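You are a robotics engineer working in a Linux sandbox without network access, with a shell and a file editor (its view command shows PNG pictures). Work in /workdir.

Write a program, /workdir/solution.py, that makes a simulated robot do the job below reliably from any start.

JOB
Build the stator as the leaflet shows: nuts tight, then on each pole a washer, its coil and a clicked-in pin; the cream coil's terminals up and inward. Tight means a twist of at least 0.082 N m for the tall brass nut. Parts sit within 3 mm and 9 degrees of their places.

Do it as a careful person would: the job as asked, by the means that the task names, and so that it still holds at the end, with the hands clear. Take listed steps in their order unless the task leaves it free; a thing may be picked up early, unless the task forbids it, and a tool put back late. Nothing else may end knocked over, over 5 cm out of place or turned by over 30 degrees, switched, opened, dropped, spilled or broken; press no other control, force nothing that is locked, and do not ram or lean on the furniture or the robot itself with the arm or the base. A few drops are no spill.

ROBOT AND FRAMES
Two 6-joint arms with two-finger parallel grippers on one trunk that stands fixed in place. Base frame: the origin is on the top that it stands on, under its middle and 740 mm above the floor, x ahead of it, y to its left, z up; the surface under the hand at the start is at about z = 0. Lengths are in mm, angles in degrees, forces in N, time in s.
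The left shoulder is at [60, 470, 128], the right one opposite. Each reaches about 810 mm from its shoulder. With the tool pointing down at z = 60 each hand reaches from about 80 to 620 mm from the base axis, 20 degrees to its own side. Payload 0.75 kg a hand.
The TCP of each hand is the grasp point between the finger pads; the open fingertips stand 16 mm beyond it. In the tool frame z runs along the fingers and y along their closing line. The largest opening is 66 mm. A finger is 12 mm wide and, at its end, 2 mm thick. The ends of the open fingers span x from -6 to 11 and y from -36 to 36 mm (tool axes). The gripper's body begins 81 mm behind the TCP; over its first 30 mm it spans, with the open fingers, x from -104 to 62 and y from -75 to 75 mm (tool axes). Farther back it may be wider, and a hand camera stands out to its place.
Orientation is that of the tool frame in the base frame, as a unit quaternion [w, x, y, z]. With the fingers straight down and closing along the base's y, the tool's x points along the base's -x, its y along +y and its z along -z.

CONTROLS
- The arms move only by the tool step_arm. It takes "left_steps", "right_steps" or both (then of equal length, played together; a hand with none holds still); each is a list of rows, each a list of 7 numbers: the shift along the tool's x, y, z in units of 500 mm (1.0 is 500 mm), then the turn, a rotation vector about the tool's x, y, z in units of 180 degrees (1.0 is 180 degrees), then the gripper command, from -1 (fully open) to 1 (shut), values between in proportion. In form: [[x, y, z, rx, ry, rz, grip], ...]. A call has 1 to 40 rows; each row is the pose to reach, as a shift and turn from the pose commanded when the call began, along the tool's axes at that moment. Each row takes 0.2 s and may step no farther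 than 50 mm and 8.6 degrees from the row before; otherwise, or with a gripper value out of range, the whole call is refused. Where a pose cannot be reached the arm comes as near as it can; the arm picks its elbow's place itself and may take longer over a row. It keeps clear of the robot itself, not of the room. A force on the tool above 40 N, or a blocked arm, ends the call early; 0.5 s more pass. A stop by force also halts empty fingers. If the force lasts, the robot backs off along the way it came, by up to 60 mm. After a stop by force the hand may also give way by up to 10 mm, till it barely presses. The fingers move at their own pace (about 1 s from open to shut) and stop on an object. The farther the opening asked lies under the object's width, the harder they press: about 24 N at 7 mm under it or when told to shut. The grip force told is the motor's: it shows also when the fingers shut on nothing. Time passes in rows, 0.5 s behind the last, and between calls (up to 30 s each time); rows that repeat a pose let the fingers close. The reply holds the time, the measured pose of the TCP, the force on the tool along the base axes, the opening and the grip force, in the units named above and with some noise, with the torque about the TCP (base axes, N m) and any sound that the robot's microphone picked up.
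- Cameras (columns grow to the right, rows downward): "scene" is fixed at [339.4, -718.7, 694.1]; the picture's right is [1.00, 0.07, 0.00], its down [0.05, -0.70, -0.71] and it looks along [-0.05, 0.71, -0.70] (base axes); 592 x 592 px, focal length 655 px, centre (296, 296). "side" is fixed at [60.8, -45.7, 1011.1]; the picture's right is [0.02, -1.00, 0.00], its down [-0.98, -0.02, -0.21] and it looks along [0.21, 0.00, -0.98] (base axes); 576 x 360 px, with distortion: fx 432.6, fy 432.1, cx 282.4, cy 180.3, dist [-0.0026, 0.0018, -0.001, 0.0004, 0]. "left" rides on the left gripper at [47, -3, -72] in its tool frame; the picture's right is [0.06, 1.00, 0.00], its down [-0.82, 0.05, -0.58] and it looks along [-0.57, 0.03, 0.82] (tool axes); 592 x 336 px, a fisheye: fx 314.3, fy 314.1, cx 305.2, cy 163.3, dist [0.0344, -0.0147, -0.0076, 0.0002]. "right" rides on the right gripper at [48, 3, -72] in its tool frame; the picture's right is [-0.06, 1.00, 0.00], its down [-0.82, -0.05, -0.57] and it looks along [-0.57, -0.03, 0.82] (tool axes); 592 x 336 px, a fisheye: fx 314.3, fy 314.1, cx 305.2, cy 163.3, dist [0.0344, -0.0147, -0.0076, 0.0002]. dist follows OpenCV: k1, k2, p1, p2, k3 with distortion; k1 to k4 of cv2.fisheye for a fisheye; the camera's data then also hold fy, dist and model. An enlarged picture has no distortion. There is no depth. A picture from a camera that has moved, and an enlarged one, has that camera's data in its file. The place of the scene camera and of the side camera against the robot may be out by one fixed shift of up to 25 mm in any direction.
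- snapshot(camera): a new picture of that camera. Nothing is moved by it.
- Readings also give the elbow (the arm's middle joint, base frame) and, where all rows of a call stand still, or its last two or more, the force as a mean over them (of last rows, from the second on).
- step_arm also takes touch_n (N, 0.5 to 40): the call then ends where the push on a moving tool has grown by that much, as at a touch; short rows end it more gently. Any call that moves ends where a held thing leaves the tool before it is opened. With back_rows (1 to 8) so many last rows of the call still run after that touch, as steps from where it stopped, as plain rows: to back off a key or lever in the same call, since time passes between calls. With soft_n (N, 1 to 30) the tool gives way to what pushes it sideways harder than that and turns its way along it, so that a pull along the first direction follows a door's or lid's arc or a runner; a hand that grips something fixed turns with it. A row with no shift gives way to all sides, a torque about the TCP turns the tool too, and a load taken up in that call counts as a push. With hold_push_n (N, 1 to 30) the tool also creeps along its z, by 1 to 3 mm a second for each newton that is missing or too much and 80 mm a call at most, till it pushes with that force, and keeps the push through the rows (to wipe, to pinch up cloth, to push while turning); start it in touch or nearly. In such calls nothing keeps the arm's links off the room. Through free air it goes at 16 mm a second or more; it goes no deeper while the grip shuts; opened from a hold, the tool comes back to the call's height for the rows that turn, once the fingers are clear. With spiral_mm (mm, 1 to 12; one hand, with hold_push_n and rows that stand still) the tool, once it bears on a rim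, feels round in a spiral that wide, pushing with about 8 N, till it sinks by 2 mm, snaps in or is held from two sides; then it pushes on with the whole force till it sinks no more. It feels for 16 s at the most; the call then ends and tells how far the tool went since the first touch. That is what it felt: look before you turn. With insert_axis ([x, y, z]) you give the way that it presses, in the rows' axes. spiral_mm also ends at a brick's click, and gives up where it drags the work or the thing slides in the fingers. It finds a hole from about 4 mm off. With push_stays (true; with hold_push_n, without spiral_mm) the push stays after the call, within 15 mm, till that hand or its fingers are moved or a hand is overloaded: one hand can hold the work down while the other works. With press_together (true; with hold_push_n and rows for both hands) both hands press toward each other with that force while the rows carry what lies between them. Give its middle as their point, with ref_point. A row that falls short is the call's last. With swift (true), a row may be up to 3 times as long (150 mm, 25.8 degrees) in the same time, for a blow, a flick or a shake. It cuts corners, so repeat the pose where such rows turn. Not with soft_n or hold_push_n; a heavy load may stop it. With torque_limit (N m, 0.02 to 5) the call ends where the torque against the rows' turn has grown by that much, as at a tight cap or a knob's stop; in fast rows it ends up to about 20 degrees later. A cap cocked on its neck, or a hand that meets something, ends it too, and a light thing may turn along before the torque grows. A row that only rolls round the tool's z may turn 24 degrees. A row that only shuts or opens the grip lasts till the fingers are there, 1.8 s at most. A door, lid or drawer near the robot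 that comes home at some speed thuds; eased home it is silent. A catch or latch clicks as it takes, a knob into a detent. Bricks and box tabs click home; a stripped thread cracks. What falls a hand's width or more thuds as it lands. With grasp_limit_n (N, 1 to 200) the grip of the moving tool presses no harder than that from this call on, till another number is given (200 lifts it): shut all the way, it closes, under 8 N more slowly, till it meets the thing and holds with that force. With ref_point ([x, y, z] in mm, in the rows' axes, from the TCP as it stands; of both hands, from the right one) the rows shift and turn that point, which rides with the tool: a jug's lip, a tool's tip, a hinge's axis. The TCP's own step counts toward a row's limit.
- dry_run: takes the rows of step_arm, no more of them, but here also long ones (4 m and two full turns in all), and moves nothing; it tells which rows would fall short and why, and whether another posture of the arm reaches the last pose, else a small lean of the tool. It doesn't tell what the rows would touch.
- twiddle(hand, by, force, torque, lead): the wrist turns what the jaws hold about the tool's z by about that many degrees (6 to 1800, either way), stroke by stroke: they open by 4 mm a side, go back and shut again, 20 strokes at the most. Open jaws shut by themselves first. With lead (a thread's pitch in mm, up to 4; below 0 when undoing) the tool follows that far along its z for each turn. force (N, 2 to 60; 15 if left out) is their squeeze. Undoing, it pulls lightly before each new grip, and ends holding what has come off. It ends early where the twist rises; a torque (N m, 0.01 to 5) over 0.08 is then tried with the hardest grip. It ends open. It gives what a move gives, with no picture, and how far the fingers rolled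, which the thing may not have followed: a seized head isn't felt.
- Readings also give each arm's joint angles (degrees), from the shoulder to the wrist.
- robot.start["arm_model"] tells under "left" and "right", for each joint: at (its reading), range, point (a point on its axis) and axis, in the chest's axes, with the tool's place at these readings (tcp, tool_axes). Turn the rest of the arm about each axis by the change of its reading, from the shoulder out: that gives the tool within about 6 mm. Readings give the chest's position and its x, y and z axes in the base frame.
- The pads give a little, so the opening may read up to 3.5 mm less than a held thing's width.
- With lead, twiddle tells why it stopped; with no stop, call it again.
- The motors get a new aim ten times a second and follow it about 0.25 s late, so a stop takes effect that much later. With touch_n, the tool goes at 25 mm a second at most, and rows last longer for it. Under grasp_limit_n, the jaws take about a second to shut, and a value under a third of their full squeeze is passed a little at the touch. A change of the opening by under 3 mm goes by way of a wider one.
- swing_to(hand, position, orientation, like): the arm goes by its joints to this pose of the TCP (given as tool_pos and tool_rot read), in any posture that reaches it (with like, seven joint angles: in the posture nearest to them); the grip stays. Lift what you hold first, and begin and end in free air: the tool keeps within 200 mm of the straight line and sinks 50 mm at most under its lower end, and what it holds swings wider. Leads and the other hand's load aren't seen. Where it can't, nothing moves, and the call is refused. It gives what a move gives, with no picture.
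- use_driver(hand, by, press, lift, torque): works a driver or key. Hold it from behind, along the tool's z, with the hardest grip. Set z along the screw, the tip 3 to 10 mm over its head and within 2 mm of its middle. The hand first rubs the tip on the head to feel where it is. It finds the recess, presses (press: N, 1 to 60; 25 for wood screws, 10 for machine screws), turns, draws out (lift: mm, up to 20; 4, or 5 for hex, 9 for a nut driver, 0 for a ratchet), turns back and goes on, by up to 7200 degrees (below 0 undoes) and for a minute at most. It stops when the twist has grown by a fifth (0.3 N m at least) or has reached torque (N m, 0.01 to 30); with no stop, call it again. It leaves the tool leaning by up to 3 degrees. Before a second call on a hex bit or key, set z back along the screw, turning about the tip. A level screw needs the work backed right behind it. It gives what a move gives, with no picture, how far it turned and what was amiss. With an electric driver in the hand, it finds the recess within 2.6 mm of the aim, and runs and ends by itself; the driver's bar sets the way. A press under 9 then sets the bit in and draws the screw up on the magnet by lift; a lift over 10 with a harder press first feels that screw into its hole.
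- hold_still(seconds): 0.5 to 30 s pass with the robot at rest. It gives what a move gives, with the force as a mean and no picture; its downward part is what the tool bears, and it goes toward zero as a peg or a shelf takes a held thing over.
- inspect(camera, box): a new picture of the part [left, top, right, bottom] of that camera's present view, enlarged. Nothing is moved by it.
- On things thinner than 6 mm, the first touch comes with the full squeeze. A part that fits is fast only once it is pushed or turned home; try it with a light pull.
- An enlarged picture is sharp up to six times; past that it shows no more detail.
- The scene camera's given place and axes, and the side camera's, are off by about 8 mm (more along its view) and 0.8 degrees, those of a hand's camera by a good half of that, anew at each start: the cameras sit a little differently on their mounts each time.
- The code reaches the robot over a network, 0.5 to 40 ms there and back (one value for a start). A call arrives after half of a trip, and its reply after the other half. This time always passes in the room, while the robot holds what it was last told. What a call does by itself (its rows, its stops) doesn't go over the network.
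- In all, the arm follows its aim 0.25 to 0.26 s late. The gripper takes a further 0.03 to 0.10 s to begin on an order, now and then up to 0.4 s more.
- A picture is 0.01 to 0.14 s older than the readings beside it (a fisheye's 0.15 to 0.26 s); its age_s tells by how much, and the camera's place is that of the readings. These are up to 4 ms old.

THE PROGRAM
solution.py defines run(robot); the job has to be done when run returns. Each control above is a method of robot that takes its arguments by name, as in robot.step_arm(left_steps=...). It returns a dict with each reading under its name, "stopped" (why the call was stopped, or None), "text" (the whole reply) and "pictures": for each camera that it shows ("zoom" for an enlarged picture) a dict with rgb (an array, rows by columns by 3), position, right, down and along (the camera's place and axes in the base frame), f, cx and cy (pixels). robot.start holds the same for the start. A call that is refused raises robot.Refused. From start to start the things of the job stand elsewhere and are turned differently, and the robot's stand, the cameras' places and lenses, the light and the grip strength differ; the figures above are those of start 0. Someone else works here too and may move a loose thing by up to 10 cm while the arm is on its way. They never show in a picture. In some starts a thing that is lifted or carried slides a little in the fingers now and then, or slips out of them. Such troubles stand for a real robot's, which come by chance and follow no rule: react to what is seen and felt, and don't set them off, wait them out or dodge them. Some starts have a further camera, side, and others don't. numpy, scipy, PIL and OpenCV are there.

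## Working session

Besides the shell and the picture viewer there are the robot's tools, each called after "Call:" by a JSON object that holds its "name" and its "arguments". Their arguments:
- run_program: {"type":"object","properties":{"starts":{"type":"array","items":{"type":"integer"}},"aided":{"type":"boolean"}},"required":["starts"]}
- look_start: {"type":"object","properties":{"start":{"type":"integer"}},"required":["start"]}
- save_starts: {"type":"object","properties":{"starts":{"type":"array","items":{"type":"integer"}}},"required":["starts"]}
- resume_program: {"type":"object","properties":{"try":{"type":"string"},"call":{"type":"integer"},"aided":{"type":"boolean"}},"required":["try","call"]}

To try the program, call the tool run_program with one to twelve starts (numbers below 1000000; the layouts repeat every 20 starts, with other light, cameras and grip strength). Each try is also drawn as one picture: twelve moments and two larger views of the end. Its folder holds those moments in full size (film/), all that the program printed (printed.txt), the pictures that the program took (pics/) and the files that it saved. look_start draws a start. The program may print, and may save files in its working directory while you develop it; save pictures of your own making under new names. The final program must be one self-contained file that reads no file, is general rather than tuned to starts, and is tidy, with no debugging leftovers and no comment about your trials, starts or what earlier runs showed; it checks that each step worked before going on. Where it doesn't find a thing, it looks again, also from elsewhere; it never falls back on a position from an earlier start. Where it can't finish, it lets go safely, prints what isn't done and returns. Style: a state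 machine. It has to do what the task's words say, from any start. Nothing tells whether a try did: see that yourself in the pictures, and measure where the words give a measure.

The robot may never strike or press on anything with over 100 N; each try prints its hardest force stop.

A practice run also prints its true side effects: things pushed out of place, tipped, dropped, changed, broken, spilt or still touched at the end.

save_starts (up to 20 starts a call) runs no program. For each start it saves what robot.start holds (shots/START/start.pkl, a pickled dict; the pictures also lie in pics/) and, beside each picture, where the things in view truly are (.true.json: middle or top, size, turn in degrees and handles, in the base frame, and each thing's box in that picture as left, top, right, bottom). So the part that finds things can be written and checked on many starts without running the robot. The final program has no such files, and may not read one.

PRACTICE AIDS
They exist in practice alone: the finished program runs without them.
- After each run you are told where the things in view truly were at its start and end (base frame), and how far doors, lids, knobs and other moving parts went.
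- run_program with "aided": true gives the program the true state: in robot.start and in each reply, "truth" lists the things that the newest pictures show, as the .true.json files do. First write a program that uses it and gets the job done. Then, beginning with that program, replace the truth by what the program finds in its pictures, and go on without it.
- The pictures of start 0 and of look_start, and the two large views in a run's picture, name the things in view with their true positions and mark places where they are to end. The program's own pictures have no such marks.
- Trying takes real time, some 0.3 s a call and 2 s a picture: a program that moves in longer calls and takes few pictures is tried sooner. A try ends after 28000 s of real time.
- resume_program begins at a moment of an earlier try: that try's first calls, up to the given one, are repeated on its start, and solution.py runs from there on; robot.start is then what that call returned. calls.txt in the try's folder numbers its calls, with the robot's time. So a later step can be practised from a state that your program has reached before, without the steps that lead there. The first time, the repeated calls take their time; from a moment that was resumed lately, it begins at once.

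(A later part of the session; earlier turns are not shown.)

```bash
cd /workdir; cat src/j_bench.py src/k_plan.py
```

```text
# ---------------------------------------------------------------------------------------------
# The bench: what is known to stand on it, and how things are found in pictures.
# ---------------------------------------------------------------------------------------------

LEAFLET_HALF, LEAFLET_LEAN, RACK_Z = 215.0, 25.0, 13.0
WOOD = ((24, 38), (0.3, 1), (0.35, 9))
SURE = 0.5  # share of a shape's edges that must be seen for it to count as found


def leaning(foot, half):
    """A board that leans away from the robot on this foot line."""
    return Block(foot @ turn(y=LEAFLET_LEAN) @ shift(50, 0, 170), (50, half, 170))


def resting(pose, about=None, shifts=(1.5, 1.5, 0.8), turns=(1.5, 1.5, 4)):
    """The doubt about a pose that lies level: in the room's axes, about its origin or another point."""
    return spread(shifts, turns, inv(pose) @ shift(*(pose[:3, 3] if about is None else about)))


def within(tones, tint):
    return np.all([(tones[..., k] >= low) & (tones[..., k] <= high) for k, (low, high) in enumerate(tint)], 0)


def chart(views, layer, xs, ys, z):
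    """A map at the height z of some layer of the pictures, each cell from the one that sees it most steeply."""
    cells = np.stack(np.broadcast_arrays(xs[:, None], ys, z), -1).astype(float)
    best, out = np.zeros(cells.shape[:2]), np.zeros(cells.shape[:2], np.float32)
    for view in views:
        pixels = view.pixels(cells)
        steep = view.shows(pixels, 15) * unit(view.pose[:3, 3] - cells)[..., 2]
        values = layer(view, lambda image: cv2.remap(np.float32(image), np.float32(pixels), None, cv2.INTER_LINEAR))
        out, best = np.where(steep > best, values, out), np.maximum(steep, best)
    return out


def blobs(view, kind, mask):
    """The patches in a mask that are about a kind's size: how well each is seen, and its ray in the room."""
    scale = view.f[0] / view.pose[2, 3]
    if kind is not WASHER:
        mask = cv2.morphologyEx(mask, cv2.MORPH_OPEN, np.ones((int(2 * scale) + 1,) * 2, np.uint8))
    mask = cv2.morphologyEx(mask, cv2.MORPH_CLOSE, np.ones((int(3 * scale) + 1,) * 2, np.uint8))
    _, _, boxes, middles = cv2.connectedComponentsWithStats(mask)
    for box, middle in zip(boxes[1:], middles[1:]):
        ray = view.pose[:3, :3] @ view.rays(middle)
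        area = box[4] / (ray[2] * scale * kind.size) ** 2
        whole = view.shows(middle + lattice((-1, 1), (-1, 1)) * kind.size * scale * 0.5).mean()
        if 0.05 < area < 5 and whole > 0.5:
            yield -ray[2] * whole * min(area, 0.5) ** 0.3, ray


def agreement(view, kind, pose, mask):
    """Up to 1, as a mask is set within the part's outline and clear round it."""
    inside = np.zeros_like(mask)
    cv2.fillConvexPoly(inside, cv2.convexHull(np.int32(view.pixels(carry(pose, kind.shape.samples[::3, :3])))), 1)
    around = cv2.dilate(inside, np.ones((int(5 * view.f[0] / view.pose[2, 3]) * 2 + 1,) * 2, np.uint8)) > inside
    contrast = mask[inside > 0].sum() / (inside.sum() + 1) - 1.5 * mask[around].sum() / (around.sum() + 1)
    return np.clip(0.3 + contrast / (0.2 if kind is WASHER else 0.4), 0, 1)


class Bench:
    def __init__(self, arms):
        self.arms, self.parts, self.racks, self.false_finds = arms, [], [], []
        self.fixture, self.core, self.clutter = None, None, 75.0
        self.leaflet, self.boards = None, [leaning(shift(400), 900)]

    def seat_pose(self, seat):
        return (self.core.pose if seat.on_core else self.fixture) @ seat.place

    def furniture(self):
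        fixture = [] if self.fixture is None else [block.moved(self.fixture) for block in FIXTURE_BLOCKS]
        return TRUNK + self.boards + self.racks + fixture

    def blocks(self, skip=None):
        return self.furniture() + [block for part in self.parts if part is not skip for block in part.blocks()]

    def blockers(self, point, skip=None):
        """The shapes that may hide something near a point."""
        shapes = [(part.kind.shape, part.pose) for part in self.parts
                  if part is not skip and norm(part.pose[:3, 3] - point) < part.kind.size + 65]
        for rack in self.racks:
            if rack.distance(point) < 10:
                slab = Shape(1)
                slab.solid(oblong(*rack.half[:2]), -rack.half[2], rack.half[2])
                shapes.append((slab, rack.pose))
        return shapes + [(FIXTURE, self.fixture)] * int(norm(self.fixture[:3, 3] - point) < 140)

    def grounds(self, point):
        """Heights of the level tops on which a thing at this place may lie."""
        tops = self.racks + [block.moved(self.fixture) for block in FIXTURE_BLOCKS[:3]]
        tops += self.core.blocks() if self.core else []
        sure, maybe = 0.0, []
        for block in tops:
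            top, off = block.pose[2, 3] + block.half[2], block.distance(np.r_[point[:2], block.pose[2, 3]])
            sure = max(sure, top) if off < -2 else sure
            maybe += [top] * int(off < 4)
        return [top for top in [0.0] + maybe if top >= sure]

    def find_leaflet(self, views):
        """Its foot is the long line behind the fixture at which the picture gets lighter."""
        def rise(view, lookup):
            light = cv2.blur(lookup(np.log(view.rgb.mean(2) + 8)), (3, 3))
            return np.pad(np.clip(light[6:] - light[:-6], -0.2, 0.2), ((3, 3), (0, 0)))

        xs, ys = self.fixture[0, 3] + np.arange(66, 300, 2.0), self.fixture[1, 3] + np.arange(-400, 400, 2.0)
        rises, best = chart(views, rise, xs, ys, 3.0), 0.08
        for yaw in np.arange(-10, 10.5):
            rows = np.arange(len(xs))[:, None] - np.tan(yaw * RAD) * (np.arange(len(ys)) - len(ys) / 2)
            lines = cv2.blur(rises[np.clip(np.round(rows).astype(int), 0, len(xs) - 1), np.arange(len(ys))],
                             (int(LEAFLET_HALF - 5), 3), borderType=cv2.BORDER_CONSTANT)
            row, column = np.unravel_index(lines.argmax(), lines.shape)
            if lines.max() > best:
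                best, self.leaflet = lines.max(), shift(xs[0] + 2 * rows[row, column], ys[column]) @ turn(z=yaw)
        if self.leaflet is not None:
            beyond = [leaning(shift(470, self.fixture[1, 3] + side * 730), 300) for side in (1, -1)]
            self.boards = [leaning(self.leaflet, LEAFLET_HALF), leaning(shift(680), 900), *beyond]

    def find_racks(self, views):
        xs, ys = np.arange(0, 640, 2.0), self.fixture[1, 3] + np.arange(-420, 380, 2.0)
        wood = chart(views, lambda view, lookup: lookup(within(self.tones(view), WOOD)), xs, ys, RACK_Z) > 0.5
        wood = cv2.morphologyEx(np.uint8(wood), cv2.MORPH_CLOSE, np.ones((6, 6), np.uint8))
        wood = cv2.morphologyEx(wood, cv2.MORPH_OPEN, cv2.getStructuringElement(cv2.MORPH_ELLIPSE, (11, 11)))
        for contour in cv2.findContours(wood, cv2.RETR_EXTERNAL, cv2.CHAIN_APPROX_SIMPLE)[0]:
            (column, row), (wide, long), angle = cv2.minAreaRect(contour)
            if max(wide, long) > 40:
                pose = shift(xs[0] + 2 * row, ys[0] + 2 * column, RACK_Z / 2) @ turn(z=-angle)
                self.racks.append(Block(pose, (long + 1, wide + 1, RACK_Z / 2)))

    def tones(self, view):
        """Hue, saturation and brightness against the table's own colour; brightness is -1 off the bench."""
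        if view.tones is None:
            eye = view.pose[:3, 3]
            rays = view.rays(np.stack(np.meshgrid(*map(np.arange, view.size)), -1)) @ view.pose[:3, :3].T
            points = eye + rays * (eye[2] / np.maximum(-rays[..., 2:], 0.05))
            bench = view.free & (np.abs(points[..., :2] - [320, self.fixture[1, 3]]) < [340, 480]).all(-1)
            for block in [post(110, -1, 1, *arm.links.shoulder[:2]) for arm in self.arms] + TRUNK[:1]:
                bench &= block.distance(points) > 0.1
            if self.leaflet is not None:
                back = inv(self.leaflet @ turn(y=LEAFLET_LEAN))
                start, ends = carry(back, eye), carry(back, points)
                hits = start + (ends - start) * (start[0] / np.minimum(start[0] - ends[..., :1], -1e-6))
                bench &= (ends[..., 0] < 0) | (np.abs(hits[..., 1]) > LEAFLET_HALF)
            image = cv2.GaussianBlur(view.rgb, (0, 0), 1).astype(np.float32)
            view.tones = cv2.cvtColor(image / np.float32(np.median(image[bench | ~bench.any()], 0) + 1), cv2.COLOR_RGB2HSV)
            view.tones[..., 0] = wrap(view.tones[..., 0])
            view.tones[~bench, 2] = -1
        return view.tones

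    def tinted(self, view, kind):
        """Where a picture has a kind's tint and no known part accounts for it."""
        tones, scale = self.tones(view).copy(), view.f[0] / view.pose[2, 3]
        if kind is PICKUP:
            around = cv2.medianBlur(np.uint8(np.clip(np.abs(tones[..., 2]) * 100, 20, 255)), int(25 * scale) * 2 + 1)
            tones[..., 2] *= 100 / around
        mask = np.uint8(within(tones, kind.tint))
        for part in self.parts:
            for block in part.blocks() if part.kind is not CORE else ():
                corners = carry(inv(view.pose), Block(block.pose, block.half + 1.5).corners())
                if corners[:, 2].min() > 20:
                    cv2.fillConvexPoly(mask, cv2.convexHull(np.int32(view.project(corners))), 0)
        return mask

    def recognise(self, view, kind, guesses, reach, skip=None):
        """The best fit of a kind near guesses that all lie level in the same way, told from its lookalikes."""
        blockers = self.blockers(guesses[0][:3, 3], skip)
        fit = locate(view, kind.shape, guesses, resting(guesses[0]), reach, blockers)
        if fit.quality > SURE - 0.15:
            others = [locate(view, kind.shape, [fit.pose @ twin], spread(0.7, 1), 0, blockers) for twin in kind.lookalikes]
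            fit = max([fit] + others, key=lambda fit: fit.quality)
        return fit

    def identify(self, view, kind, ray, reach, skip=None):
        """The best fit of a kind that rests somewhere along a ray; unusual rests count for less."""
        eye, best = view.pose[:3, 3], Fit(EYE)
        for k, rest in enumerate(kind.rests):
            for top in (0.0, BASE_Z, RACK_Z, PLATE_Z, BOSS_Z, CORE_Z):
                point = eye + ray * (top + carry(rest, kind.middle)[2] - eye[2]) / ray[2]
                in_slot = kind is WASHER and k == 0
                if top == 0 if in_slot else np.abs(np.array(self.grounds(point)) - top).min() < 2:
                    guesses = [shift(*(point - carry(pose, kind.middle))) @ pose for pose in kind.stances(rest, 15)]
                    fit = self.recognise(view, kind, guesses, reach, skip)
                    fit.quality *= 0.9 ** min(k, 2) * min(1.0, fit.share + 0.15)
                    best = fit if fit.quality > best.quality else best
            if best.quality > 0.8:
                break
        return best

    def sweep_for_core(self, view):
        pixels = lattice(*[np.linspace(0.17, 0.83, 4) * size for size in view.size])
        rays = view.rays(pixels) @ view.pose[:3, :3].T
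        points = view.pose[:3, 3] + rays * ((6 - view.pose[2, 3]) / np.minimum(rays[:, 2:], -0.3))
        guesses = [shift(*point) @ turn(z=yaw) for point in points for yaw in np.arange(0, 72, 9)]
        return self.recognise(view, CORE, guesses, 60)

    def sightings(self, kind, views, most):
        """Fits of a kind wherever these pictures suggest one, each with its picture."""
        if kind is CORE:
            return [(fit, view) for fit, view in zip(map(self.sweep_for_core, views), views) if fit.share > 0.6]
        masks = {view: self.tinted(view, kind) for view in views}
        patches = [(worth, ray, view) for view in views for worth, ray in blobs(view, kind, masks[view])]
        sightings, sure = [], np.zeros((0, 3))
        for _, ray, view in sorted(patches, key=lambda patch: -patch[0])[:most]:
            if (norm(np.cross(sure - view.pose[:3, 3], ray)) > 0.7 * kind.size).all():
                fit = self.identify(view, kind, ray, 0.45 * kind.size + 2)
                sightings.append((fit, view))
                if fit.quality * agreement(view, kind, fit.pose, masks[view]) > SURE + 0.22:
                    sure = np.vstack([sure, carry(fit.pose, kind.middle)])
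        return sightings

    def is_new(self, kind, pose):
        point = carry(pose, kind.middle)
        taken = clearance(point[None, None], [block for part in self.parts for block in part.blocks()])[0] < 3
        return not taken and sum(other is kind and norm(point - at) < 8 for other, at in self.false_finds) < 2

    def discover(self, kind, views, wanted):
        """Adds up to so many parts of a kind that these pictures show and that were not known."""
        sightings, found = self.sightings(kind, views, 10 * wanted + 16), []
        while len(found) < wanted:
            sightings = [(fit, view) for fit, view in sightings if fit.quality > SURE and self.is_new(kind, fit.pose)]
            masks = {view: kind.tint and self.tinted(view, kind) for view in {view for _, view in sightings}}
            worth = [fit.quality * (agreement(view, kind, fit.pose, masks[view]) if kind.tint else 1)
                     for fit, view in sightings]
            self.dbg=max(worth,default=0)
            if max(worth, default=0) <= SURE:
                break
            found.append(Part(kind, sightings[np.argmax(worth)][0].pose))
            found[-1].q=max(worth)
            self.add(found[-1])
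        return found

    def add(self, part):
        """A washer that stands on edge near the table tells of a rack round its foot."""
        self.parts.append(part)
        foot = np.r_[part.pose[:2, 3], RACK_Z / 2]
        if part.kind is WASHER and abs(part.pose[2, 2]) > 0.9 and all(rack.distance(foot) > 0 for rack in self.racks):
            self.racks.append(Block(shift(*foot) @ turn(z=heading(part.pose[:, 0])), (17, 22, RACK_Z / 2)))

    def examine(self, view, part):
        """Where a close picture shows a loose part that was last seen about there, or None."""
        kind, middle = part.kind, carry(part.pose, part.kind.middle)
        guesses = [shift(*middle) @ turn(z=yaw) @ shift(*-middle) @ part.pose for yaw in (0, -12, 12, -24, 24)]
        fit = self.recognise(view, kind, guesses, 9, part)
        if fit.quality < SURE + 0.2:
            other = self.identify(view, kind, unit(middle - view.pose[:3, 3]), 14, part)
            fit = other if other.quality > fit.quality else fit
        return kind.nearest_twin(fit.pose, part.pose) if fit.quality > SURE and fit.share > 0.4 else None


# ---------------------------------------------------------------------------------------------
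# Choosing part, arm and grip. A cost of about 1 is comfortable, and inf cannot be done.
# ---------------------------------------------------------------------------------------------

HOVER, STAND_OFF = 34.0, 6.5  # mm above a grasp or seat; mm before a part engages
PICK_MARGIN, RELEASE_MARGIN = 10.0, 5.0  # mm by which the fingers open wider than a part
SET_DOWN_COST = 3.0
FINGER_POINTS = finger_points(0.0)
FINGER_SIDES = np.repeat([0.5, -0.5], len(FINGER_POINTS) // 2)[:, None] * [0, 1, 0]


def lack(value, wanted, scale):
    return (np.maximum(wanted - value, 0) / scale) ** 2


def arm_cost(arm, tools, blocks):
    """The cost of working with the tool at each of these poses, coming from above."""
    cost = np.full(len(tools), np.inf)
    lean = np.arccos(np.clip(-tools[:, 2, 2], -1, 1)) / RAD
    rows = np.flatnonzero((lean < 62) & (np.abs(tools[:, 2, 1]) < 0.42))
    q, spare = arm.solve(np.array([tools[rows], shift(z=HOVER) @ tools[rows]]))
    spare, slack, wrist = spare.min(0), arm.links.slack(q).min(0), q[..., 4].min(0)
    ok = (spare > 2) & (slack > 5) & (wrist > 14) & (np.abs(q[0] - q[1]).max(-1) < 40)
    if ok.any():
        room = body_room(arm, q[0, ok], blocks)
        reach = norm(tools[rows[ok], :3, 3] - arm.links.shoulder)
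        cost[rows[ok]] = ((lean[rows[ok]] / 25) ** 2 + (reach / 650) ** 2 + lack(spare[ok], 18, 10) + lack(slack[ok], 25, 15)
                          + lack(wrist[ok], 30, 12) + lack(room, 20, 8) + np.where(room < 3, np.inf, 0))
    return cost


def finger_room(tools, widths, margin, blocks):
    """Room round fingers that are shut on these widths, or open by a margin more."""
    points = np.concatenate([FINGER_POINTS + FINGER_SIDES * (widths + extra)[:, None, None] for extra in (0.5, margin)], 1)
    points = placed(tools, points)
    return np.minimum(clearance(points, blocks), points[..., 2].min(1)) if len(tools) else np.zeros(0)


def loose_cost(arm, pose, grips, widths, blocks, margin=PICK_MARGIN, least=0.5):
    """The cost of taking or leaving a part at a pose, for each grip."""
    cost = arm_cost(arm, pose @ grips, blocks)
    rows = np.flatnonzero(cost < np.inf)
    tight, wide = (finger_room(pose @ grips[rows], widths[rows], extra, blocks) for extra in (min(margin, 4), margin))
    cost[rows] += np.where(tight < least, np.inf, lack(wide, least + 2.5, 1.5))
    return cost


def seat_cost(arm, way, seat, grips, widths, blocks):
    """The cost of bringing a part to its seat, for each grip; and how short the fingers must stop."""
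    start = way.at(seat, way.entry + STAND_OFF)
    cost = np.maximum(arm_cost(arm, seat @ grips, blocks), loose_cost(arm, start, grips, widths, blocks, 1.0))
    slant = np.arccos(unit((seat @ grips @ arm.mount)[:, :3, 3] - seat[:3, 3])[:, 2]) / RAD
    cost += lack(slant, 38, 12) + lack(62, slant, 10)
    stops, room = np.full(len(grips), np.inf), np.zeros(len(grips))
    for depth in np.arange(0, min(way.entry - way.engaged, 14), 1.5):
        rows = np.flatnonzero((cost < np.inf) & (stops == np.inf))
        room[rows] = finger_room(way.at(seat, depth) @ grips[rows], widths[rows], RELEASE_MARGIN, blocks)
        stops[rows[room[rows] > 0]] = depth
    return cost + np.where(stops > 0, 2.5 + stops / 6, lack(room, 2.5, 1.5)), stops


class Task:
    """One grasp. The part goes to its seat, or to a spot on the way; if it is on its seat, it goes home."""

    def __init__(self, arm, part, seat, grip, hold, spot=None):
        self.arm, self.part, self.seat, self.grip, self.hold, self.spot = arm, part, seat, grip, hold, spot
        self.held, self.target, self.stop, self.misses, self.clicks = None, None, 0.0, 0, arm.clicks


class Planner:
    """Works on tables of costs by arm, symmetry and grip; all but the symmetry stay the same in a task."""

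    def __init__(self, bench, kind):
        self.bench, self.kind, self.arms = bench, kind, bench.arms
        self.grips = (kind.twins[:, None] @ kind.grips).reshape(-1, 4, 4)
        self.widths = np.tile([hold.width for hold in kind.holds], len(kind.twins))
        self.own = np.array([hold.cost for hold in kind.holds])
        self.carrying = self.own + [np.inf if hold.pushes_only else 0 for hold in kind.holds]
        self.stages = None

    def table(self, cost_of):
        return np.array([cost_of(arm) for arm in self.arms]).reshape(2, len(self.kind.twins), -1)

    def loose(self, pose, part=None):
        blocks = self.bench.blocks(part)
        return self.table(lambda arm: loose_cost(arm, pose, self.grips, self.widths, blocks))

    def seated(self, seat, part=None):
        pose, blocks = self.bench.seat_pose(seat), self.bench.blocks(part)
        return self.table(lambda arm: seat_cost(arm, self.kind.way, pose, self.grips, self.widths, blocks)[0])

    def free_spots(self, count=7):
        """Clear places on the table, first those that both arms reach best."""
        points = lattice(np.arange(110, 500, 20), self.bench.fixture[1, 3] + np.arange(-280, 281, 20), [8])
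        room = np.min([block.distance(points) for block in self.bench.blocks()], 0)
        points = points[room > self.kind.size + 22]
        far = np.max([norm(points - arm.links.shoulder) for arm in self.arms], 0) + lack(norm(points), 170, 5)
        spots = []
        for point in points[np.argsort(far)]:
            if len(spots) < count and all(norm(point - spot) > 70 for spot in spots):
                spots.append(point)
        return [shift(*spot[:2]) for spot in spots]

    def staging(self):
        """Poses in which the part can be set down, and the cost of holding it there."""
        if self.stages is None:
            poses = [spot @ pose for spot in self.free_spots() for rest in self.kind.stands
                     for pose in self.kind.stances(rest, 20)]
            self.stages = poses, np.array([self.loose(pose) for pose in poses])
        return self.stages

    def by_stage(self, seated):
        """For each stage, the cost of taking the part from there to its seat, by one more stage at most."""
        costs = self.staging()[1].min(2)
        onward = (costs + self.carrying + seated).min((1, 2)) + SET_DOWN_COST
        seated = np.minimum(seated, (costs + onward[:, None, None]).min(0))
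        return (costs + self.carrying + seated).min((1, 2)) + SET_DOWN_COST

    def route(self, part, seat, taking, seating):
        """The cheapest task that brings a part to or towards a seat, and its cost."""
        begin = taking.min(1) + self.carrying
        cost, ending, spot = begin + seating.min(1), seating, None
        if cost.min() > 7 + 4 * part.set_downs and self.kind.stands and self.staging()[0]:
            poses, costs = self.staging()
            staged = begin + costs.min(2) + self.by_stage(seating.min(1))[:, None, None] + 4 * part.set_downs
            if staged.min() < cost.min():
                k = staged.min((1, 2)).argmin()
                cost, ending, spot = staged[k], costs[k], poses[k]
        side, k = np.unravel_index(cost.argmin(), cost.shape)
        first, last = (self.kind.twins[costs[side, :, k].argmin()] for costs in (taking, ending))
        task = Task(self.arms[side], part, seat, last @ self.kind.grips[k], self.kind.holds[k], spot)
        return cost.min(), task, part.pose @ first @ inv(last)

    def bring(self, parts, seats):
        """Pairs loose parts with open seats. Gives the easiest pair's task, or a part that has none."""
        takings, seatings = [self.loose(part.pose, part) for part in parts], [self.seated(seat) for seat in seats]
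        routes = [[self.route(part, seat, taking, seating) for seat, seating in zip(seats, seatings)]
                  for part, taking in zip(parts, takings)]
        costs = np.minimum([[route[0] for route in row] for row in routes], 1e3)
        row, column = min(zip(*linear_sum_assignment(costs)), key=lambda pair: costs[pair])
        self.dbg=costs
        if costs[row, column] == 1e3:
            return None, parts[row]
        _, task, task.part.pose = routes[row][column]
        return task, task.part

    def finish(self, seat):
        """The task that pushes or screws home a part that is on its seat."""
        part, blocks, home = seat.part, self.bench.blocks(seat.part), self.bench.seat_pose(seat)
        home = home @ turn(z=heading((inv(home) @ part.pose)[:, 0])) if self.kind is NUT else home
        cost = self.own + self.table(lambda arm: sum(
            loose_cost(arm, pose, self.grips, self.widths, blocks, RELEASE_MARGIN + 2, least)
            for pose, least in ((part.pose, 0.0), (home, -1.2))))
        if self.kind is NUT:
            cost += np.where(norm(self.grips[:, :2, 2:].reshape(-1, 4)) > 0.01, np.inf, 0).reshape(cost.shape[1:])
        side, twin, k = np.unravel_index(cost.argmin(), cost.shape)
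        grip = self.kind.twins[twin] @ self.kind.grips[k]
        self.dbg=cost.min()
        return Task(self.arms[side], part, seat, grip, self.kind.holds[k]) if cost.min() < np.inf else None

    def put_aside(self, task):
        """A pose on the table in which the part can be left as it is held now, or None."""
        grip, width, blocks = inv(task.held)[None], np.array([task.hold.width]), self.bench.blocks(task.part)
        poses = [spot @ turn(z=yaw) @ rest @ twin for spot in self.free_spots(4) for yaw in range(0, 360, 45)
                 for rest in self.kind.stands or self.kind.rests[1:] for twin in self.kind.twins]
        cost = loose_cost(task.arm, EYE, np.array(poses) @ grip, np.repeat(width, len(poses)), blocks, RELEASE_MARGIN, -3)
        return poses[cost.argmin()] if cost.min() < np.inf else None
```

```bash
cd /workdir; cat dev/harness.py; cut -c1-200 runs/024_start8/log.txt | head -60; grep -n -i "stop" runs/024_start8/trace.txt | head
```

```text
# ======================= development harness (not part of the final program) =======================
import pickle,time,os,glob,traceback,json
np.set_printoptions(precision=2, suppress=True, linewidth=250)
LOG=open('log.txt','a')
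def log(*a): print(*a,file=LOG,flush=True)
class Spy:
    def __init__(s,robot,n=0): s.r=robot;s.start=robot.start;s.Refused=robot.Refused;s.n=n;s.last=robot.start;s.t=robot.start['time'];s.tr=open('trace.txt','a')
    def __getattr__(s,name):
        if name.startswith('__'): raise AttributeError(name)
        f=getattr(s.r,name)
        def g(**k):
            s.n+=1
            r=f(**k)
            if 'time' in r: s.last=r;s.t=r['time']
            side=k.get('hand') or k.get('camera') or ('left' if 'left_steps' in k else 'right' if 'right_steps' in k else JOB[0].arm.side)
            ex=[l for l in r['text'].split('\n') if l and not l.startswith(('left_','right_','chest','time','truth','right joints','left joints'))]
            if side+'_tool_pos' in r: print(s.n,'%.1f'%s.t,name,side[0],len(k.get(side+'_steps',())),np.array(r[side+'_tool_pos']),'F',np.array(r[side+'_force']),'M',r[side+'_moment'][2],'w',r[side+'_grip_width'],'J6',r[side+'_joint angles'][6],{a:b for a,b in k.items() if a in('torque_limit','spiral_mm')} or '',ex or '',file=s.tr,flush=True)
            if name not in('inspect','snapshot') and (ex or r.get('stopped')) and 'torque_limit' not in k: log('     #%d'%s.n,r.get('stopped') or '',[e[:200] for e in ex])
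            return r
        return g
JOB=[None];SPY=[None]
def keep(view,name): pickle.dump(dict(view.__dict__,slopes={},maps={},tones=None,rgb=cv2.imencode('.png',view.rgb)[1]),open(name+'.pkl','wb'))
def draw(view,shape,pose,blockers):
    if not hasattr(view,'no'): return
    back=inv(view.pose);o=Outline(view,shape,back@pose,[(a,back@b) for a,b in blockers],most=260)
    im=IM.setdefault(view.no,view.rgb[:,:,::-1].copy())
    if len(o.rows):
        m,c=o.nearest_edges(2)
        for p,ok in zip(o.pixels,(np.abs(m)<1.2)&(c>0.2)): cv2.circle(im,tuple((p*8).astype(int)),8,(0,255,0) if ok else (0,0,255),-1,cv2.LINE_AA,3)
    cv2.imwrite('v%04d.jpg'%view.no,im)
    for k in list(IM):
        if k!=view.no: del IM[k]
IM={};FITS=[]
_look=Arm.look
def look(self,*a):
    v=_look(self,*a);v.no=SPY[0].n;keep(v,'v%04d'%v.no);cv2.imwrite('v%04d.jpg'%v.no,v.rgb[:,:,::-1]);return v
Arm.look=look
_locate=locate
def locate(view,shape,guesses,cov,reach=0.0,blockers=(),tries=3):
    f=_locate(view,shape,guesses,cov,reach,blockers,tries);FITS.append((f,shape,blockers,f.quality));return f
def traced(cls,name,after):
    f=getattr(cls,name)
    def g(self,*a,**k):
        del FITS[:];pre=copy.copy(JOB[0].task);pp=pre and pre.part.pose;r=f(self,*a,**k);after(self,r,pre,pp,*a);return r
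    setattr(cls,name,g)
def best(view,shape):
    L=[x for x in FITS if x[1] is shape]
    if not L: return 'none'
    f,_,bl,q=max(L,key=lambda x:x[0].quality);draw(view,shape,f.pose,bl);return 'v%d q%.2f n%d/%d'%(view.no,f.quality,f.count,len(L))
traced(Bench,'examine',lambda s,r,pre,pp,view,part:log('   examine',best(view,part.kind.shape),None if r is None else gap(part.pose,r),None if r is None else 'z %.1f'%r[2,3]))
traced(Job,'find_load',lambda s,r,pre,pp,view:log('   load',best(view,s.task.part.kind.shape),gap(inv(pre.held),inv(s.task.held)),'w',s.arm.width))
_seat_in=Job.seat_in
def seat_in(s,view,seat,others=()):
    n=len(FITS);r=_seat_in(s,view,seat,others);L=FITS[n:];f=L[-1];del FITS[n:];draw(view,f[1],f[0].pose,f[2]);log('   base q%.2f n%d/%d'%(f[0].quality,f[0].count,len(L)),gap(s.bench.seat_pose(seat),r));return r
Job.seat_in=seat_in
traced(Job,'find_on_seat',lambda s,r,pre,pp,view:log('   onseat',best(view,s.task.part.kind.shape),r,r and gap(s.task.target,s.task.part.pose),'done' if s.task.seat.done else ''))
_disc=Bench.discover
def discover(s,kind,views,wanted):
    r=_disc(s,kind,views,wanted);log('   discover',kind.name,[v.no for v in views][-1:],' '.join('(%.0f,%.0f,%.0f|%.1f q%.2f)'%(*p.pose[:3,3],p.pose[2,2],p.q) for p in r),'' if len(r)==wanted else 'MISSING');return r
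Bench.discover=discover
_sight=Calibration.sight
def sight(s,arm,view):
    del FITS[:];r=_sight(s,arm,view);log('   sight',arm.side,r,best(view,FIXTURE),s.values[24:]);return r
Calibration.sight=sight
_settle=Arm.settle
def settle(s,goal,point=PAD,slack=(0.6,0.6,0.6,1,1,1),axes=np.eye(3),rounds=12):
    n=SPY[0].n;r=_settle(s,goal,point,slack,axes,rounds);log('   settle',r,SPY[0].n-n,s.miss(goal,point,np.ones(6),axes)[0]);return r
Arm.settle=settle
def depthlog(name,cls):
    f=getattr(cls,name)
    def g(s,*a,**k):
        j=JOB[0];d=j.depth();r=f(s,*a,**k);log('   %s %.1f -> %.1f'%(name,d,j.depth()),gap(j.task.target,j.arm.pose()@j.task.held),'F',j.arm.force);return r
    setattr(cls,name,g)
depthlog('slide_on',Job);depthlog('feel',Arm)
_tighten=Job.tighten
def tighten(s):
    r=_tighten(s);log('   tighten',r);return r
Job.tighten=tighten
_wait=Arm.wait
def wait(s,t): _wait(s,t);log('     twist %.3f w %.1f J6 %.1f'%(s.twist(),s.width,s.q[5]*s.links.sign))
Arm.wait=wait
class Pick(pickle.Pickler):
    def persistent_id(s,o):
        if isinstance(o,Spy): return 'robot'
        if isinstance(o,Kind): return o.name
        if isinstance(o,State): return 'state '+o.name
        if isinstance(o,type) and globals().get(o.__name__) is o and o.__module__==Spy.__module__: return 'class '+o.__name__
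def restore(robot,path):
    class U(pickle.Unpickler):
        def persistent_load(s,k): return robot if k=='robot' else globals()[k[6:]] if k.startswith('class ') else State[k[6:]] if k.startswith('state ') else [x for x in KINDS if x.name==k][0]
    return U(open(path,'rb')).load()
def describe(job):
    t=job.task
    if not t: return ''
    lean=np.arccos(np.clip(-((t.part.pose@t.grip)[2,2]),-1,1))/RAD
    return '%s %s (%.0f,%.0f) seat%.0f lean%.0f try%d miss%d%s'%(t.part.kind.name,t.arm.side,*t.part.pose[:2,3],heading(t.seat.place[:,3]),lean,t.seat.tries,t.misses,'' if t.spot is None else ' stage(%.0f,%.0f)'%tuple(t.spot[:2,3]))
RESUME=None;UNTIL=lambda job,state:False
def run(robot):
    robot=SPY[0]=Spy(robot);notes=[]
    if RESUME: robot.n,job,state=restore(robot,RESUME)
    else: job,state=Job(robot),State.CALIBRATE
    JOB[0]=job
    for a in job.arms: a.lens.rgb=a.lens.rgb[:1,:1]
    try:
        while state is not State.FINISH and not UNTIL(job,state):
            log('#%d t%.0f cpu%.0f %s'%(robot.n,robot.t,time.process_time(),state.name),describe(job) if state in(State.FETCH,State.RECOVER,State.CARRY) else '')
            with open('c%04d_%s.ck'%(robot.n,state.value),'wb') as f: Pick(f).dump((robot.n,job,state))
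            if state is State.SEARCH: notes.append('search %s'%job.missing[0].name.split()[0])
            try:
                state=getattr(job,state.value)()
            except (Stuck,robot.Refused) as trouble:
                job.troubles+=1;log('   TROUBLE',repr(trouble)[:300]);notes.append('#%d %s'%(robot.n,str(trouble)[:70]))
                state=State.RECOVER if job.troubles<MOST_TROUBLES else job.give_up(str(trouble))
        if state is State.FINISH: job.finish()
    except Exception:
        log(traceback.format_exc());print(traceback.format_exc()[-700:])
    log('END #%d t%.0f'%(robot.n,robot.t),job.reason);print('; '.join(notes)[-500:]);job.report()
#0 t0 cpu1 CALIBRATE 
   sight right True v5 q0.92 n515/1 [ 352.44 -149.58    2.6 ]
   sight right True v8 q0.87 n700/1 [ 347.07 -155.41   -0.6 ]
   sight right True v10 q0.86 n700/1 [ 347.8  -154.07   -0.91]
   sight right True v12 q0.83 n700/1 [ 348.05 -153.58   -0.71]
   sight right True v14 q0.92 n700/1 [ 348.24 -153.67   -0.66]
   sight left True v18 q0.81 n700/1 [ 348.   -153.45   -0.62]
   sight left True v21 q0.88 n700/1 [ 346.39 -152.02   -0.27]
   sight left True v23 q0.84 n700/1 [ 346.1  -151.76   -0.22]
   sight left True v25 q0.83 n700/1 [ 347.07 -152.66   -0.35]
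   sight left True v28 q0.79 n700/1 [ 347.03 -152.66   -0.3 ]
#28 t73 cpu8 SURVEY 
   discover green coil [53] (485,-107,15|1.0 q0.78) (430,-291,15|1.0 q0.74) 
   discover copper coil [53] (186,-90,15|1.0 q0.77) MISSING
   discover washer [53] (296,-422,18|1.0 q0.98) (276,-328,18|1.0 q0.90) (303,-453,18|1.0 q0.81) (289,-391,18|1.0 q0.78) (282,-359,19|1.0 q0.74) 
   discover cream coil [53] (465,-49,14|1.0 q0.73) 
   discover nut [53] (485,-155,6|1.0 q0.87) (413,-385,6|1.0 q0.84) 
   discover pin [53] (490,-392,11|1.0 q0.75) (461,-247,11|1.0 q0.74) (249,-251,11|1.0 q0.74) (374,-478,11|-1.0 q0.72) (485,-308,11|1.0 q0.71) 
   discover core [53] (213,137,7|1.0 q0.84) 
   discover pickup [53] (173,-163,-0|1.0 q0.79) 
#53 t112 cpu58 PLAN 
#53 t112 cpu58 FETCH core right (213,137) seat0 lean8 try1 miss0
   examine v55 q0.89 n700/5 [ 1.32  0.87 -1.59  0.34  0.1  -0.22] z 5.4
   settle True 2 [ 0.28  0.1   0.46  0.07  0.25 -0.06]
#63 t158 cpu59 CARRY core right (211,137) seat0 lean7 try1 miss0
     #64 stopped in row 12 (right hand): the arm was blocked; the commanded pose is now the measured one ['stops so far: 1', 'stopped in row 12 (right hand): the arm was blocked; the commanded pose is
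   TROUBLE Stuck('the right arm was stopped: stopped in row 12 (right hand): the arm was blocked; the commanded pose is now the measured one')
#64 t161 cpu59 RECOVER core right (211,137) seat0 lean7 try1 miss0
     #65  ['stops so far: 1']
#65 t162 cpu59 CARRY core right (211,137) seat0 lean7 try1 miss1
     #66  ['stops so far: 1']
     #67 stopped in row 8 (right hand): the arm was blocked; the commanded pose is now the measured one ['stops so far: 2', 'stopped in row 8 (right hand): the arm was blocked; the commanded pose is n
   TROUBLE Stuck('the right arm was stopped: stopped in row 8 (right hand): the arm was blocked; the commanded pose is now the measured one')
#67 t165 cpu59 RECOVER core right (211,137) seat0 lean7 try1 miss1
     #68  ['stops so far: 2']
#68 t167 cpu59 CARRY core right (211,137) seat0 lean7 try1 miss2
     #69  ['stops so far: 2']
     #70  ['stops so far: 2']
   load v71 q0.88 n361/1 [-1.52 -0.14  0.41  0.35  8.13 -0.16] w 18.7
#71 t175 cpu60 ENTER 
     #72  ['stops so far: 2']
   load v73 q0.91 n361/1 [ 0.03  0.    0.01  0.09 -0.03 -0.01] w 18.7
   base q0.87 n353/1 [ 0.22  0.78 -0.09 -0.07 -0.07  0.11]
     #74  ['stops so far: 2']
   settle True 1 [-0.17  0.03  0.32  0.56 -0.42 -0.09]
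     #75  ['stops so far: 2']
     #76  ['stops so far: 2']
   slide_on 18.3 -> 12.2 [ 0.67  0.6  12.21 -0.24  0.25  0.03] F [ 1.   2.3 -4.8]
#76 t182 cpu60 PUSH 
     #77  ['stops so far: 2']
     #78  ['stops so far: 2']
   slide_on 12.2 -> 0.0 [ 0.42  0.2   0.01  0.23 -0.15  0.01] F [-3.1 -2.2 -3.2]
     #79  ['stops so far: 2']
#79 t186 cpu60 RELEASE 
     #80  ['stops so far: 2']
     #81  ['stops so far: 2']
     #82  ['stops so far: 2']
     #83  ['stops so far: 2']
#83 t192 cpu60 CHECK 
   base q0.90 n565/1 [ 0.16  0.42 -0.03 -0.15 -0.19  0.19]
41:64 160.8 step_arm r 40 [231.   75.7  46.2] F [-2.9 -8.4 -5.7] M 0.02 w 18.7 J6 11.7  ['stops so far: 1', 'stopped in row 12 (right hand): the arm was blocked; the commanded pose is now the measured one']
42:65 162.5 step_arm r 6 [229.8  75.   59.6] F [-0.6 -2.4 -5.2] M 0.0 w 18.7 J6 11.3  ['stops so far: 1']
43:66 163.2 swing_to r 0 [229.9  74.8  60.7] F [-1.4 -4.5 -4.8] M 0.04 w 18.7 J6 11.3  ['stops so far: 1']
44:67 165.4 step_arm r 33 [255.1  42.4  31.9] F [-2.3 -6.3 -5.6] M 0.03 w 18.7 J6 32.3  ['stops so far: 2', 'stopped in row 8 (right hand): the arm was blocked; the commanded pose is now the measured one']
45:68 167.1 step_arm r 6 [254.4  43.6  45.7] F [ 0.4  0.7 -5. ] M 0.02 w 18.7 J6 32.0  ['stops so far: 2']
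46:69 167.8 swing_to r 0 [254.8  43.9  46.5] F [-1.9 -4.6 -5.8] M -0.01 w 18.7 J6 32.0  ['stops so far: 2']
47:70 174.8 step_arm r 32 [ 335.3 -113.7  118.1] F [-0.7  0.4 -5.8] M -0.01 w 18.7 J6 124.4  ['stops so far: 2']
48:72 177.2 step_arm r 7 [ 335.3 -114.    86.1] F [ 3.1  3.5 -3.9] M 0.02 w 18.7 J6 120.4  ['stops so far: 2']
49:74 179.1 step_arm r 4 [ 335.1 -114.5   83.3] F [ 0.2 -0.3 -3.4] M 0.0 w 18.7 J6 120.0  ['stops so far: 2']
50:75 180.8 step_arm r 6 [ 335.2 -114.3   78.4] F [-1.7 -3.4 -5.1] M -0.02 w 18.7 J6 119.3  ['stops so far: 2']
```

```bash
cd /workdir; sed -n 30,48p runs/024_start8/trace.txt | cut -c1-140; cat runs/024_start8/calls.txt | sed -n 60,72p | cut -c1-200; cat dev/lib2.py; cat dev/lib3.py; cat dev/mont.py
```

```text
50 108.9 step_arm r 11 [ 337.4 -343.3  257.9] F [2.9 0.7 0.4] M -0.03 w 66.0 J6 -12.1  
52 111.5 step_arm r 10 [ 176.3 -277.4  262.7] F [ 1.4  0.6 -0.8] M -0.02 w 66.0 J6 39.5  
54 145.6 step_arm r 18 [207.8 106.   58.7] F [-1.8 -6.2 -0.3] M -0.04 w 66.0 J6 -8.1  
56 147.7 step_arm r 2 [207.4 106.5  58.6] F [0.  1.3 0.5] M 0.04 w 28.9 J6 -8.1  
57 149.2 step_arm r 5 [203.8 105.8  46.1] F [-0.4 -1.7 -0.3] M -0.01 w 28.9 J6 -7.4  
58 151.1 step_arm r 7 [203.1 106.1  21.8] F [-0.7 -2.5 -0.3] M -0.05 w 28.9 J6 -7.5  
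59 152.5 step_arm r 4 [203.1 105.9  21.7] F [-0.6 -2.3  0. ] M -0.03 w 28.9 J6 -7.5  
60 153.8 step_arm r 4 [203.2 105.5  19.5] F [ 1.   3.2 -0.3] M -0.02 w 28.9 J6 -7.5  
61 154.5 step_arm r 1 [203.4 105.2  19.5] F [-0.4 -1.1 -0.6] M 0.02 w 28.9 J6 -7.5  
62 155.6 step_arm r 2 [203.2 105.3  19.6] F [ 0.6  0.6 -0.2] M 0.02 w 18.7 J6 -7.5  
63 157.9 step_arm r 9 [202.7 105.1  42. ] F [ 1.7  8.7 -5.5] M -0.01 w 18.7 J6 -7.5  
64 160.8 step_arm r 40 [231.   75.7  46.2] F [-2.9 -8.4 -5.7] M 0.02 w 18.7 J6 11.7  ['stops so far: 1', 'stopped in row 12 (right hand): th
65 162.5 step_arm r 6 [229.8  75.   59.6] F [-0.6 -2.4 -5.2] M 0.0 w 18.7 J6 11.3  ['stops so far: 1']
66 163.2 swing_to r 0 [229.9  74.8  60.7] F [-1.4 -4.5 -4.8] M 0.04 w 18.7 J6 11.3  ['stops so far: 1']
67 165.4 step_arm r 33 [255.1  42.4  31.9] F [-2.3 -6.3 -5.6] M 0.03 w 18.7 J6 32.3  ['stops so far: 2', 'stopped in row 8 (right hand): the
68 167.1 step_arm r 6 [254.4  43.6  45.7] F [ 0.4  0.7 -5. ] M 0.02 w 18.7 J6 32.0  ['stops so far: 2']
69 167.8 swing_to r 0 [254.8  43.9  46.5] F [-1.9 -4.6 -5.8] M -0.01 w 18.7 J6 32.0  ['stops so far: 2']
70 174.8 step_arm r 32 [ 335.3 -113.7  118.1] F [-0.7  0.4 -5.8] M -0.01 w 18.7 J6 124.4  ['stops so far: 2']
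72 177.2 step_arm r 7 [ 335.3 -114.    86.1] F [ 3.1  3.5 -3.9] M 0.02 w 18.7 J6 120.4  ['stops so far: 2']
60 153.8 s step_arm
61 154.5 s step_arm
62 155.6 s step_arm
63 157.9 s step_arm
64 160.8 s step_arm
65 162.5 s step_arm
66 163.2 s swing_to
67 165.4 s step_arm
68 167.1 s step_arm
69 167.8 s swing_to
70 174.8 s step_arm
71 174.8 s inspect
72 177.2 s step_arm
import os;os.environ['OMP_NUM_THREADS']=os.environ['OPENBLAS_NUM_THREADS']='1'
import enum,itertools,copy,pickle,glob,os,sys,time
for f in sorted(glob.glob('/workdir/src/[a-z]_*.py')): exec(open(f).read())
sys.path.insert(0,'/workdir/dev')
from mont import mont
np.set_printoptions(precision=2,suppress=True,linewidth=200)
def load(f):
    v=View.__new__(View);v.__dict__.update(pickle.load(open(f if f.endswith('.pkl') else f+'.pkl','rb')));v.tones=None;v.rgb=cv2.imdecode(v.rgb,1) if v.rgb.ndim<3 else v.rgb;v.name=os.path.basename(f).replace('.pkl','');return v
def draw(v,items,txt='',im=None,most=700):
    im=v.rgb[:,:,::-1].copy() if im is None else im;back=inv(v.pose)
    for it in items:
        o=Outline(v,it[0],back@it[1],[(a,back@b) for a,b in (it[2] if len(it)>2 else ())],most=most)
        if len(o.rows)<1: continue
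        m,c=o.nearest_edges(2)
        for p,ok in zip(o.pixels,(np.abs(m)<1.2)&(c>0.2)): cv2.circle(im,tuple((p*8).astype(int)),6,(0,255,0) if ok else (0,0,255),-1,cv2.LINE_AA,3)
    cv2.putText(im,txt,(4,22),0,0.7,(0,255,255),2)
    return im
def bundle(mk,P,views,world,free,reaches=(7,6,5,4,3,3,2,2),own=(.5,.5,.35,.2,.2,.3),blockers=(),zfree=1e-3,starts=None):
    """shared world pose, small own moves"""
    P=dict(P);n=len(free);d=np.zeros((len(views),6)) if starts is None else np.array([gap(world,s) for s in starts])
    for reach in reaches:
        sh=mk(P);D=[]
        for nm in free:
            for e in (1e-6,-1e-6,1e-8):
                Q=dict(P);Q[nm]+=e;sq=mk(Q,False).samples
                if len(sq)==len(sh.samples): break
            dd=(sq[:,:3]-sh.samples[:,:3])/e;dd[np.abs(dd).max(1)>200]=0;D.append(dd)
        D=np.stack(D,-1);sh.samples=np.c_[sh.samples,np.arange(len(sh.samples))]
        N=n+6+6*len(views);Js=[];ms=[];cs=[]
        for i,v in enumerate(views):
            b=inv(v.pose);o=Outline(v,sh,b@world@nudge(d[i]),[(s,b@p) for s,p in blockers],most=1500);m,c=o.nearest_edges(reach)
            sl=np.einsum('ni,nij->nj',o.normals,o.change);J=np.zeros((len(m),N))
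            J[:,:n]=np.einsum('ni,nij->nj',sl[:,:3],D[o.rows[:,14].astype(int)]);J[:,n:n+6]=sl;J[:,n+6+6*i:n+12+6*i]=sl
            Js.append(J);ms.append(m);cs.append(c)
        J=np.vstack(Js);m=np.concatenate(ms);c=np.concatenate(cs);x=np.zeros(N)
        S=np.r_[np.full(n,2.),[.1,.1,zfree,1e4,1e4,.1],np.tile(8/np.array(own)**2,len(views))];x0=np.r_[np.zeros(n+6),-d.ravel()]
        for _ in range(4):
            w=c/(1+((m-J@x)/(0.4*reach))**2)**2
            H=J.T*w@J+np.diag(S);x=np.linalg.solve(H,J.T@(w*m)+S*x0)
        for j,nm in enumerate(free):P[nm]+=x[j]
        world=world@nudge(x[n:n+6]);d+=x[n+6:].reshape(-1,6)
    sd=np.sqrt(np.diag(np.linalg.inv(H))[:n])
    print(' '.join('%s=%.2f(%.2f)'%(k,P[k],s) for k,s in zip(free,sd)),'rms %.2f'%np.sqrt((w*m*m).sum()/w.sum()),'in %.2f'%(np.abs(m-J@x)<1.2).mean(),'at',world[:3,3],'own',d.std(0))
    return P,world,[world@nudge(k) for k in d]
exec(open('/workdir/dev/lib2.py').read())
class R: pass
def arms_of(s):
    r=R();r.start=pickle.load(open(f'shots/{s%20}/start.pkl','rb'));return [Arm(r,x) for x in ('right','left')]
import json
def things(s):
    P=[]
    for f in glob.glob(f'shots/{s%20}/pics/*.true.json'):
        for t in json.load(open(f))['things']:
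            if not any(p['name']==t['name'] and norm(np.subtract(p['centre'],t['centre']))<5 for p in P):P.append(t)
    return P
def hsv(v):
    im=cv2.GaussianBlur(v.rgb,(0,0),1).astype(np.float32);g=np.median(im[v.free],0)
    return cv2.cvtColor(im/g,cv2.COLOR_RGB2HSV)
def ortho(V,z=0,res=1.0):
    xs=np.arange(720,-40,-res);ys=np.arange(560,-600,-res);P=np.stack(np.broadcast_arrays(xs[:,None],ys[None],z),-1).astype(float)
    best=np.zeros(P.shape[:2]);im=np.zeros(P.shape,np.uint8)
    for v in V:
        c=carry(inv(v.pose),P);px=v.project(c);sc=v.shows(px)*unit(v.pose[:3,3]-P)[...,2];m=sc>best;best[m]=sc[m]
        im[m]=cv2.remap(v.rgb,px.astype(np.float32),None,cv2.INTER_LINEAR)[m]
    return im[:,:,::-1].copy()
COUNT={k:sum(len(st) for st in leaflet_steps() if st[0].kind is k) for k in KINDS}
def survey(s,run='023',verbose=True):
    V=[load(f) for f in sorted(glob.glob(f'runs/{run}_start{s}/s??.pkl'))]
    B=Bench(arms_of(s));B.fixture=V[0].F;t0=time.time();B.find_leaflet(V);B.find_racks(V)
    o=[]
    for k in KINDS:
        f=B.discover(k,V,COUNT[k])
        o.append('%s %s'%(k.name[:3],','.join('%.0f%s'%(100*p.q,'*'*int(abs(p.pose[2,2])<.9 or k is PIN and p.pose[2,2]<0)) for p in f))+('' if len(f)==COUNT[k] else ' MISSING'))
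    print(s,'%.0fs'%(time.time()-t0),' '.join(o),flush=True)
    return B,V
def plot(B,V):
    im=ortho(V,8)
    px=lambda p:np.int32(np.c_[560-p[:,1],720-p[:,0]])
    for b in B.racks+[b for p in B.parts for b in p.blocks()]: cv2.polylines(im,[cv2.convexHull(px(b.corners()))],1,(255,0,0),1)
    for p in B.parts: cv2.putText(im,p.kind.name[:3]+('' if p.pose[2,2]>.9 or p.pose[2,2]<-.9 and len(p.kind.twins)in(4,) else '*'),tuple(px(p.pose[None,:3,3])[0]+[12,0]),0,.6,(0,255,255),1)
    if B.leaflet is not None: cv2.polylines(im,[px(carry(B.leaflet,[[0,-215,0],[0,215,0]]))],0,(0,0,255),1)
    return im
import sys,cv2,numpy as np,os
def mont(files,out,cols=3,size=None,labels=True):
    ims=[]
    for f in files:
        im=cv2.imread(f) if isinstance(f,str) else f
        if im is None: continue
        if size: im=cv2.resize(im,(size,int(im.shape[0]*size/im.shape[1])),interpolation=cv2.INTER_AREA)
        if labels and isinstance(f,str): cv2.putText(im,os.path.basename(f)[:-4],(4,18),0,0.6,(0,255,255),2)
        ims.append(im)
    h=max(i.shape[0] for i in ims);w=max(i.shape[1] for i in ims)
    M=np.zeros((h*((len(ims)+cols-1)//cols),w*min(cols,len(ims)),3),np.uint8)
    for k,i in enumerate(ims): M[k//cols*h:k//cols*h+i.shape[0],k%cols*w:k%cols*w+i.shape[1]]=i
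    cv2.imwrite(out,M)
if __name__=='__main__':
    mont(sys.argv[4:],sys.argv[1],int(sys.argv[2]),int(sys.argv[3]) or None)
```

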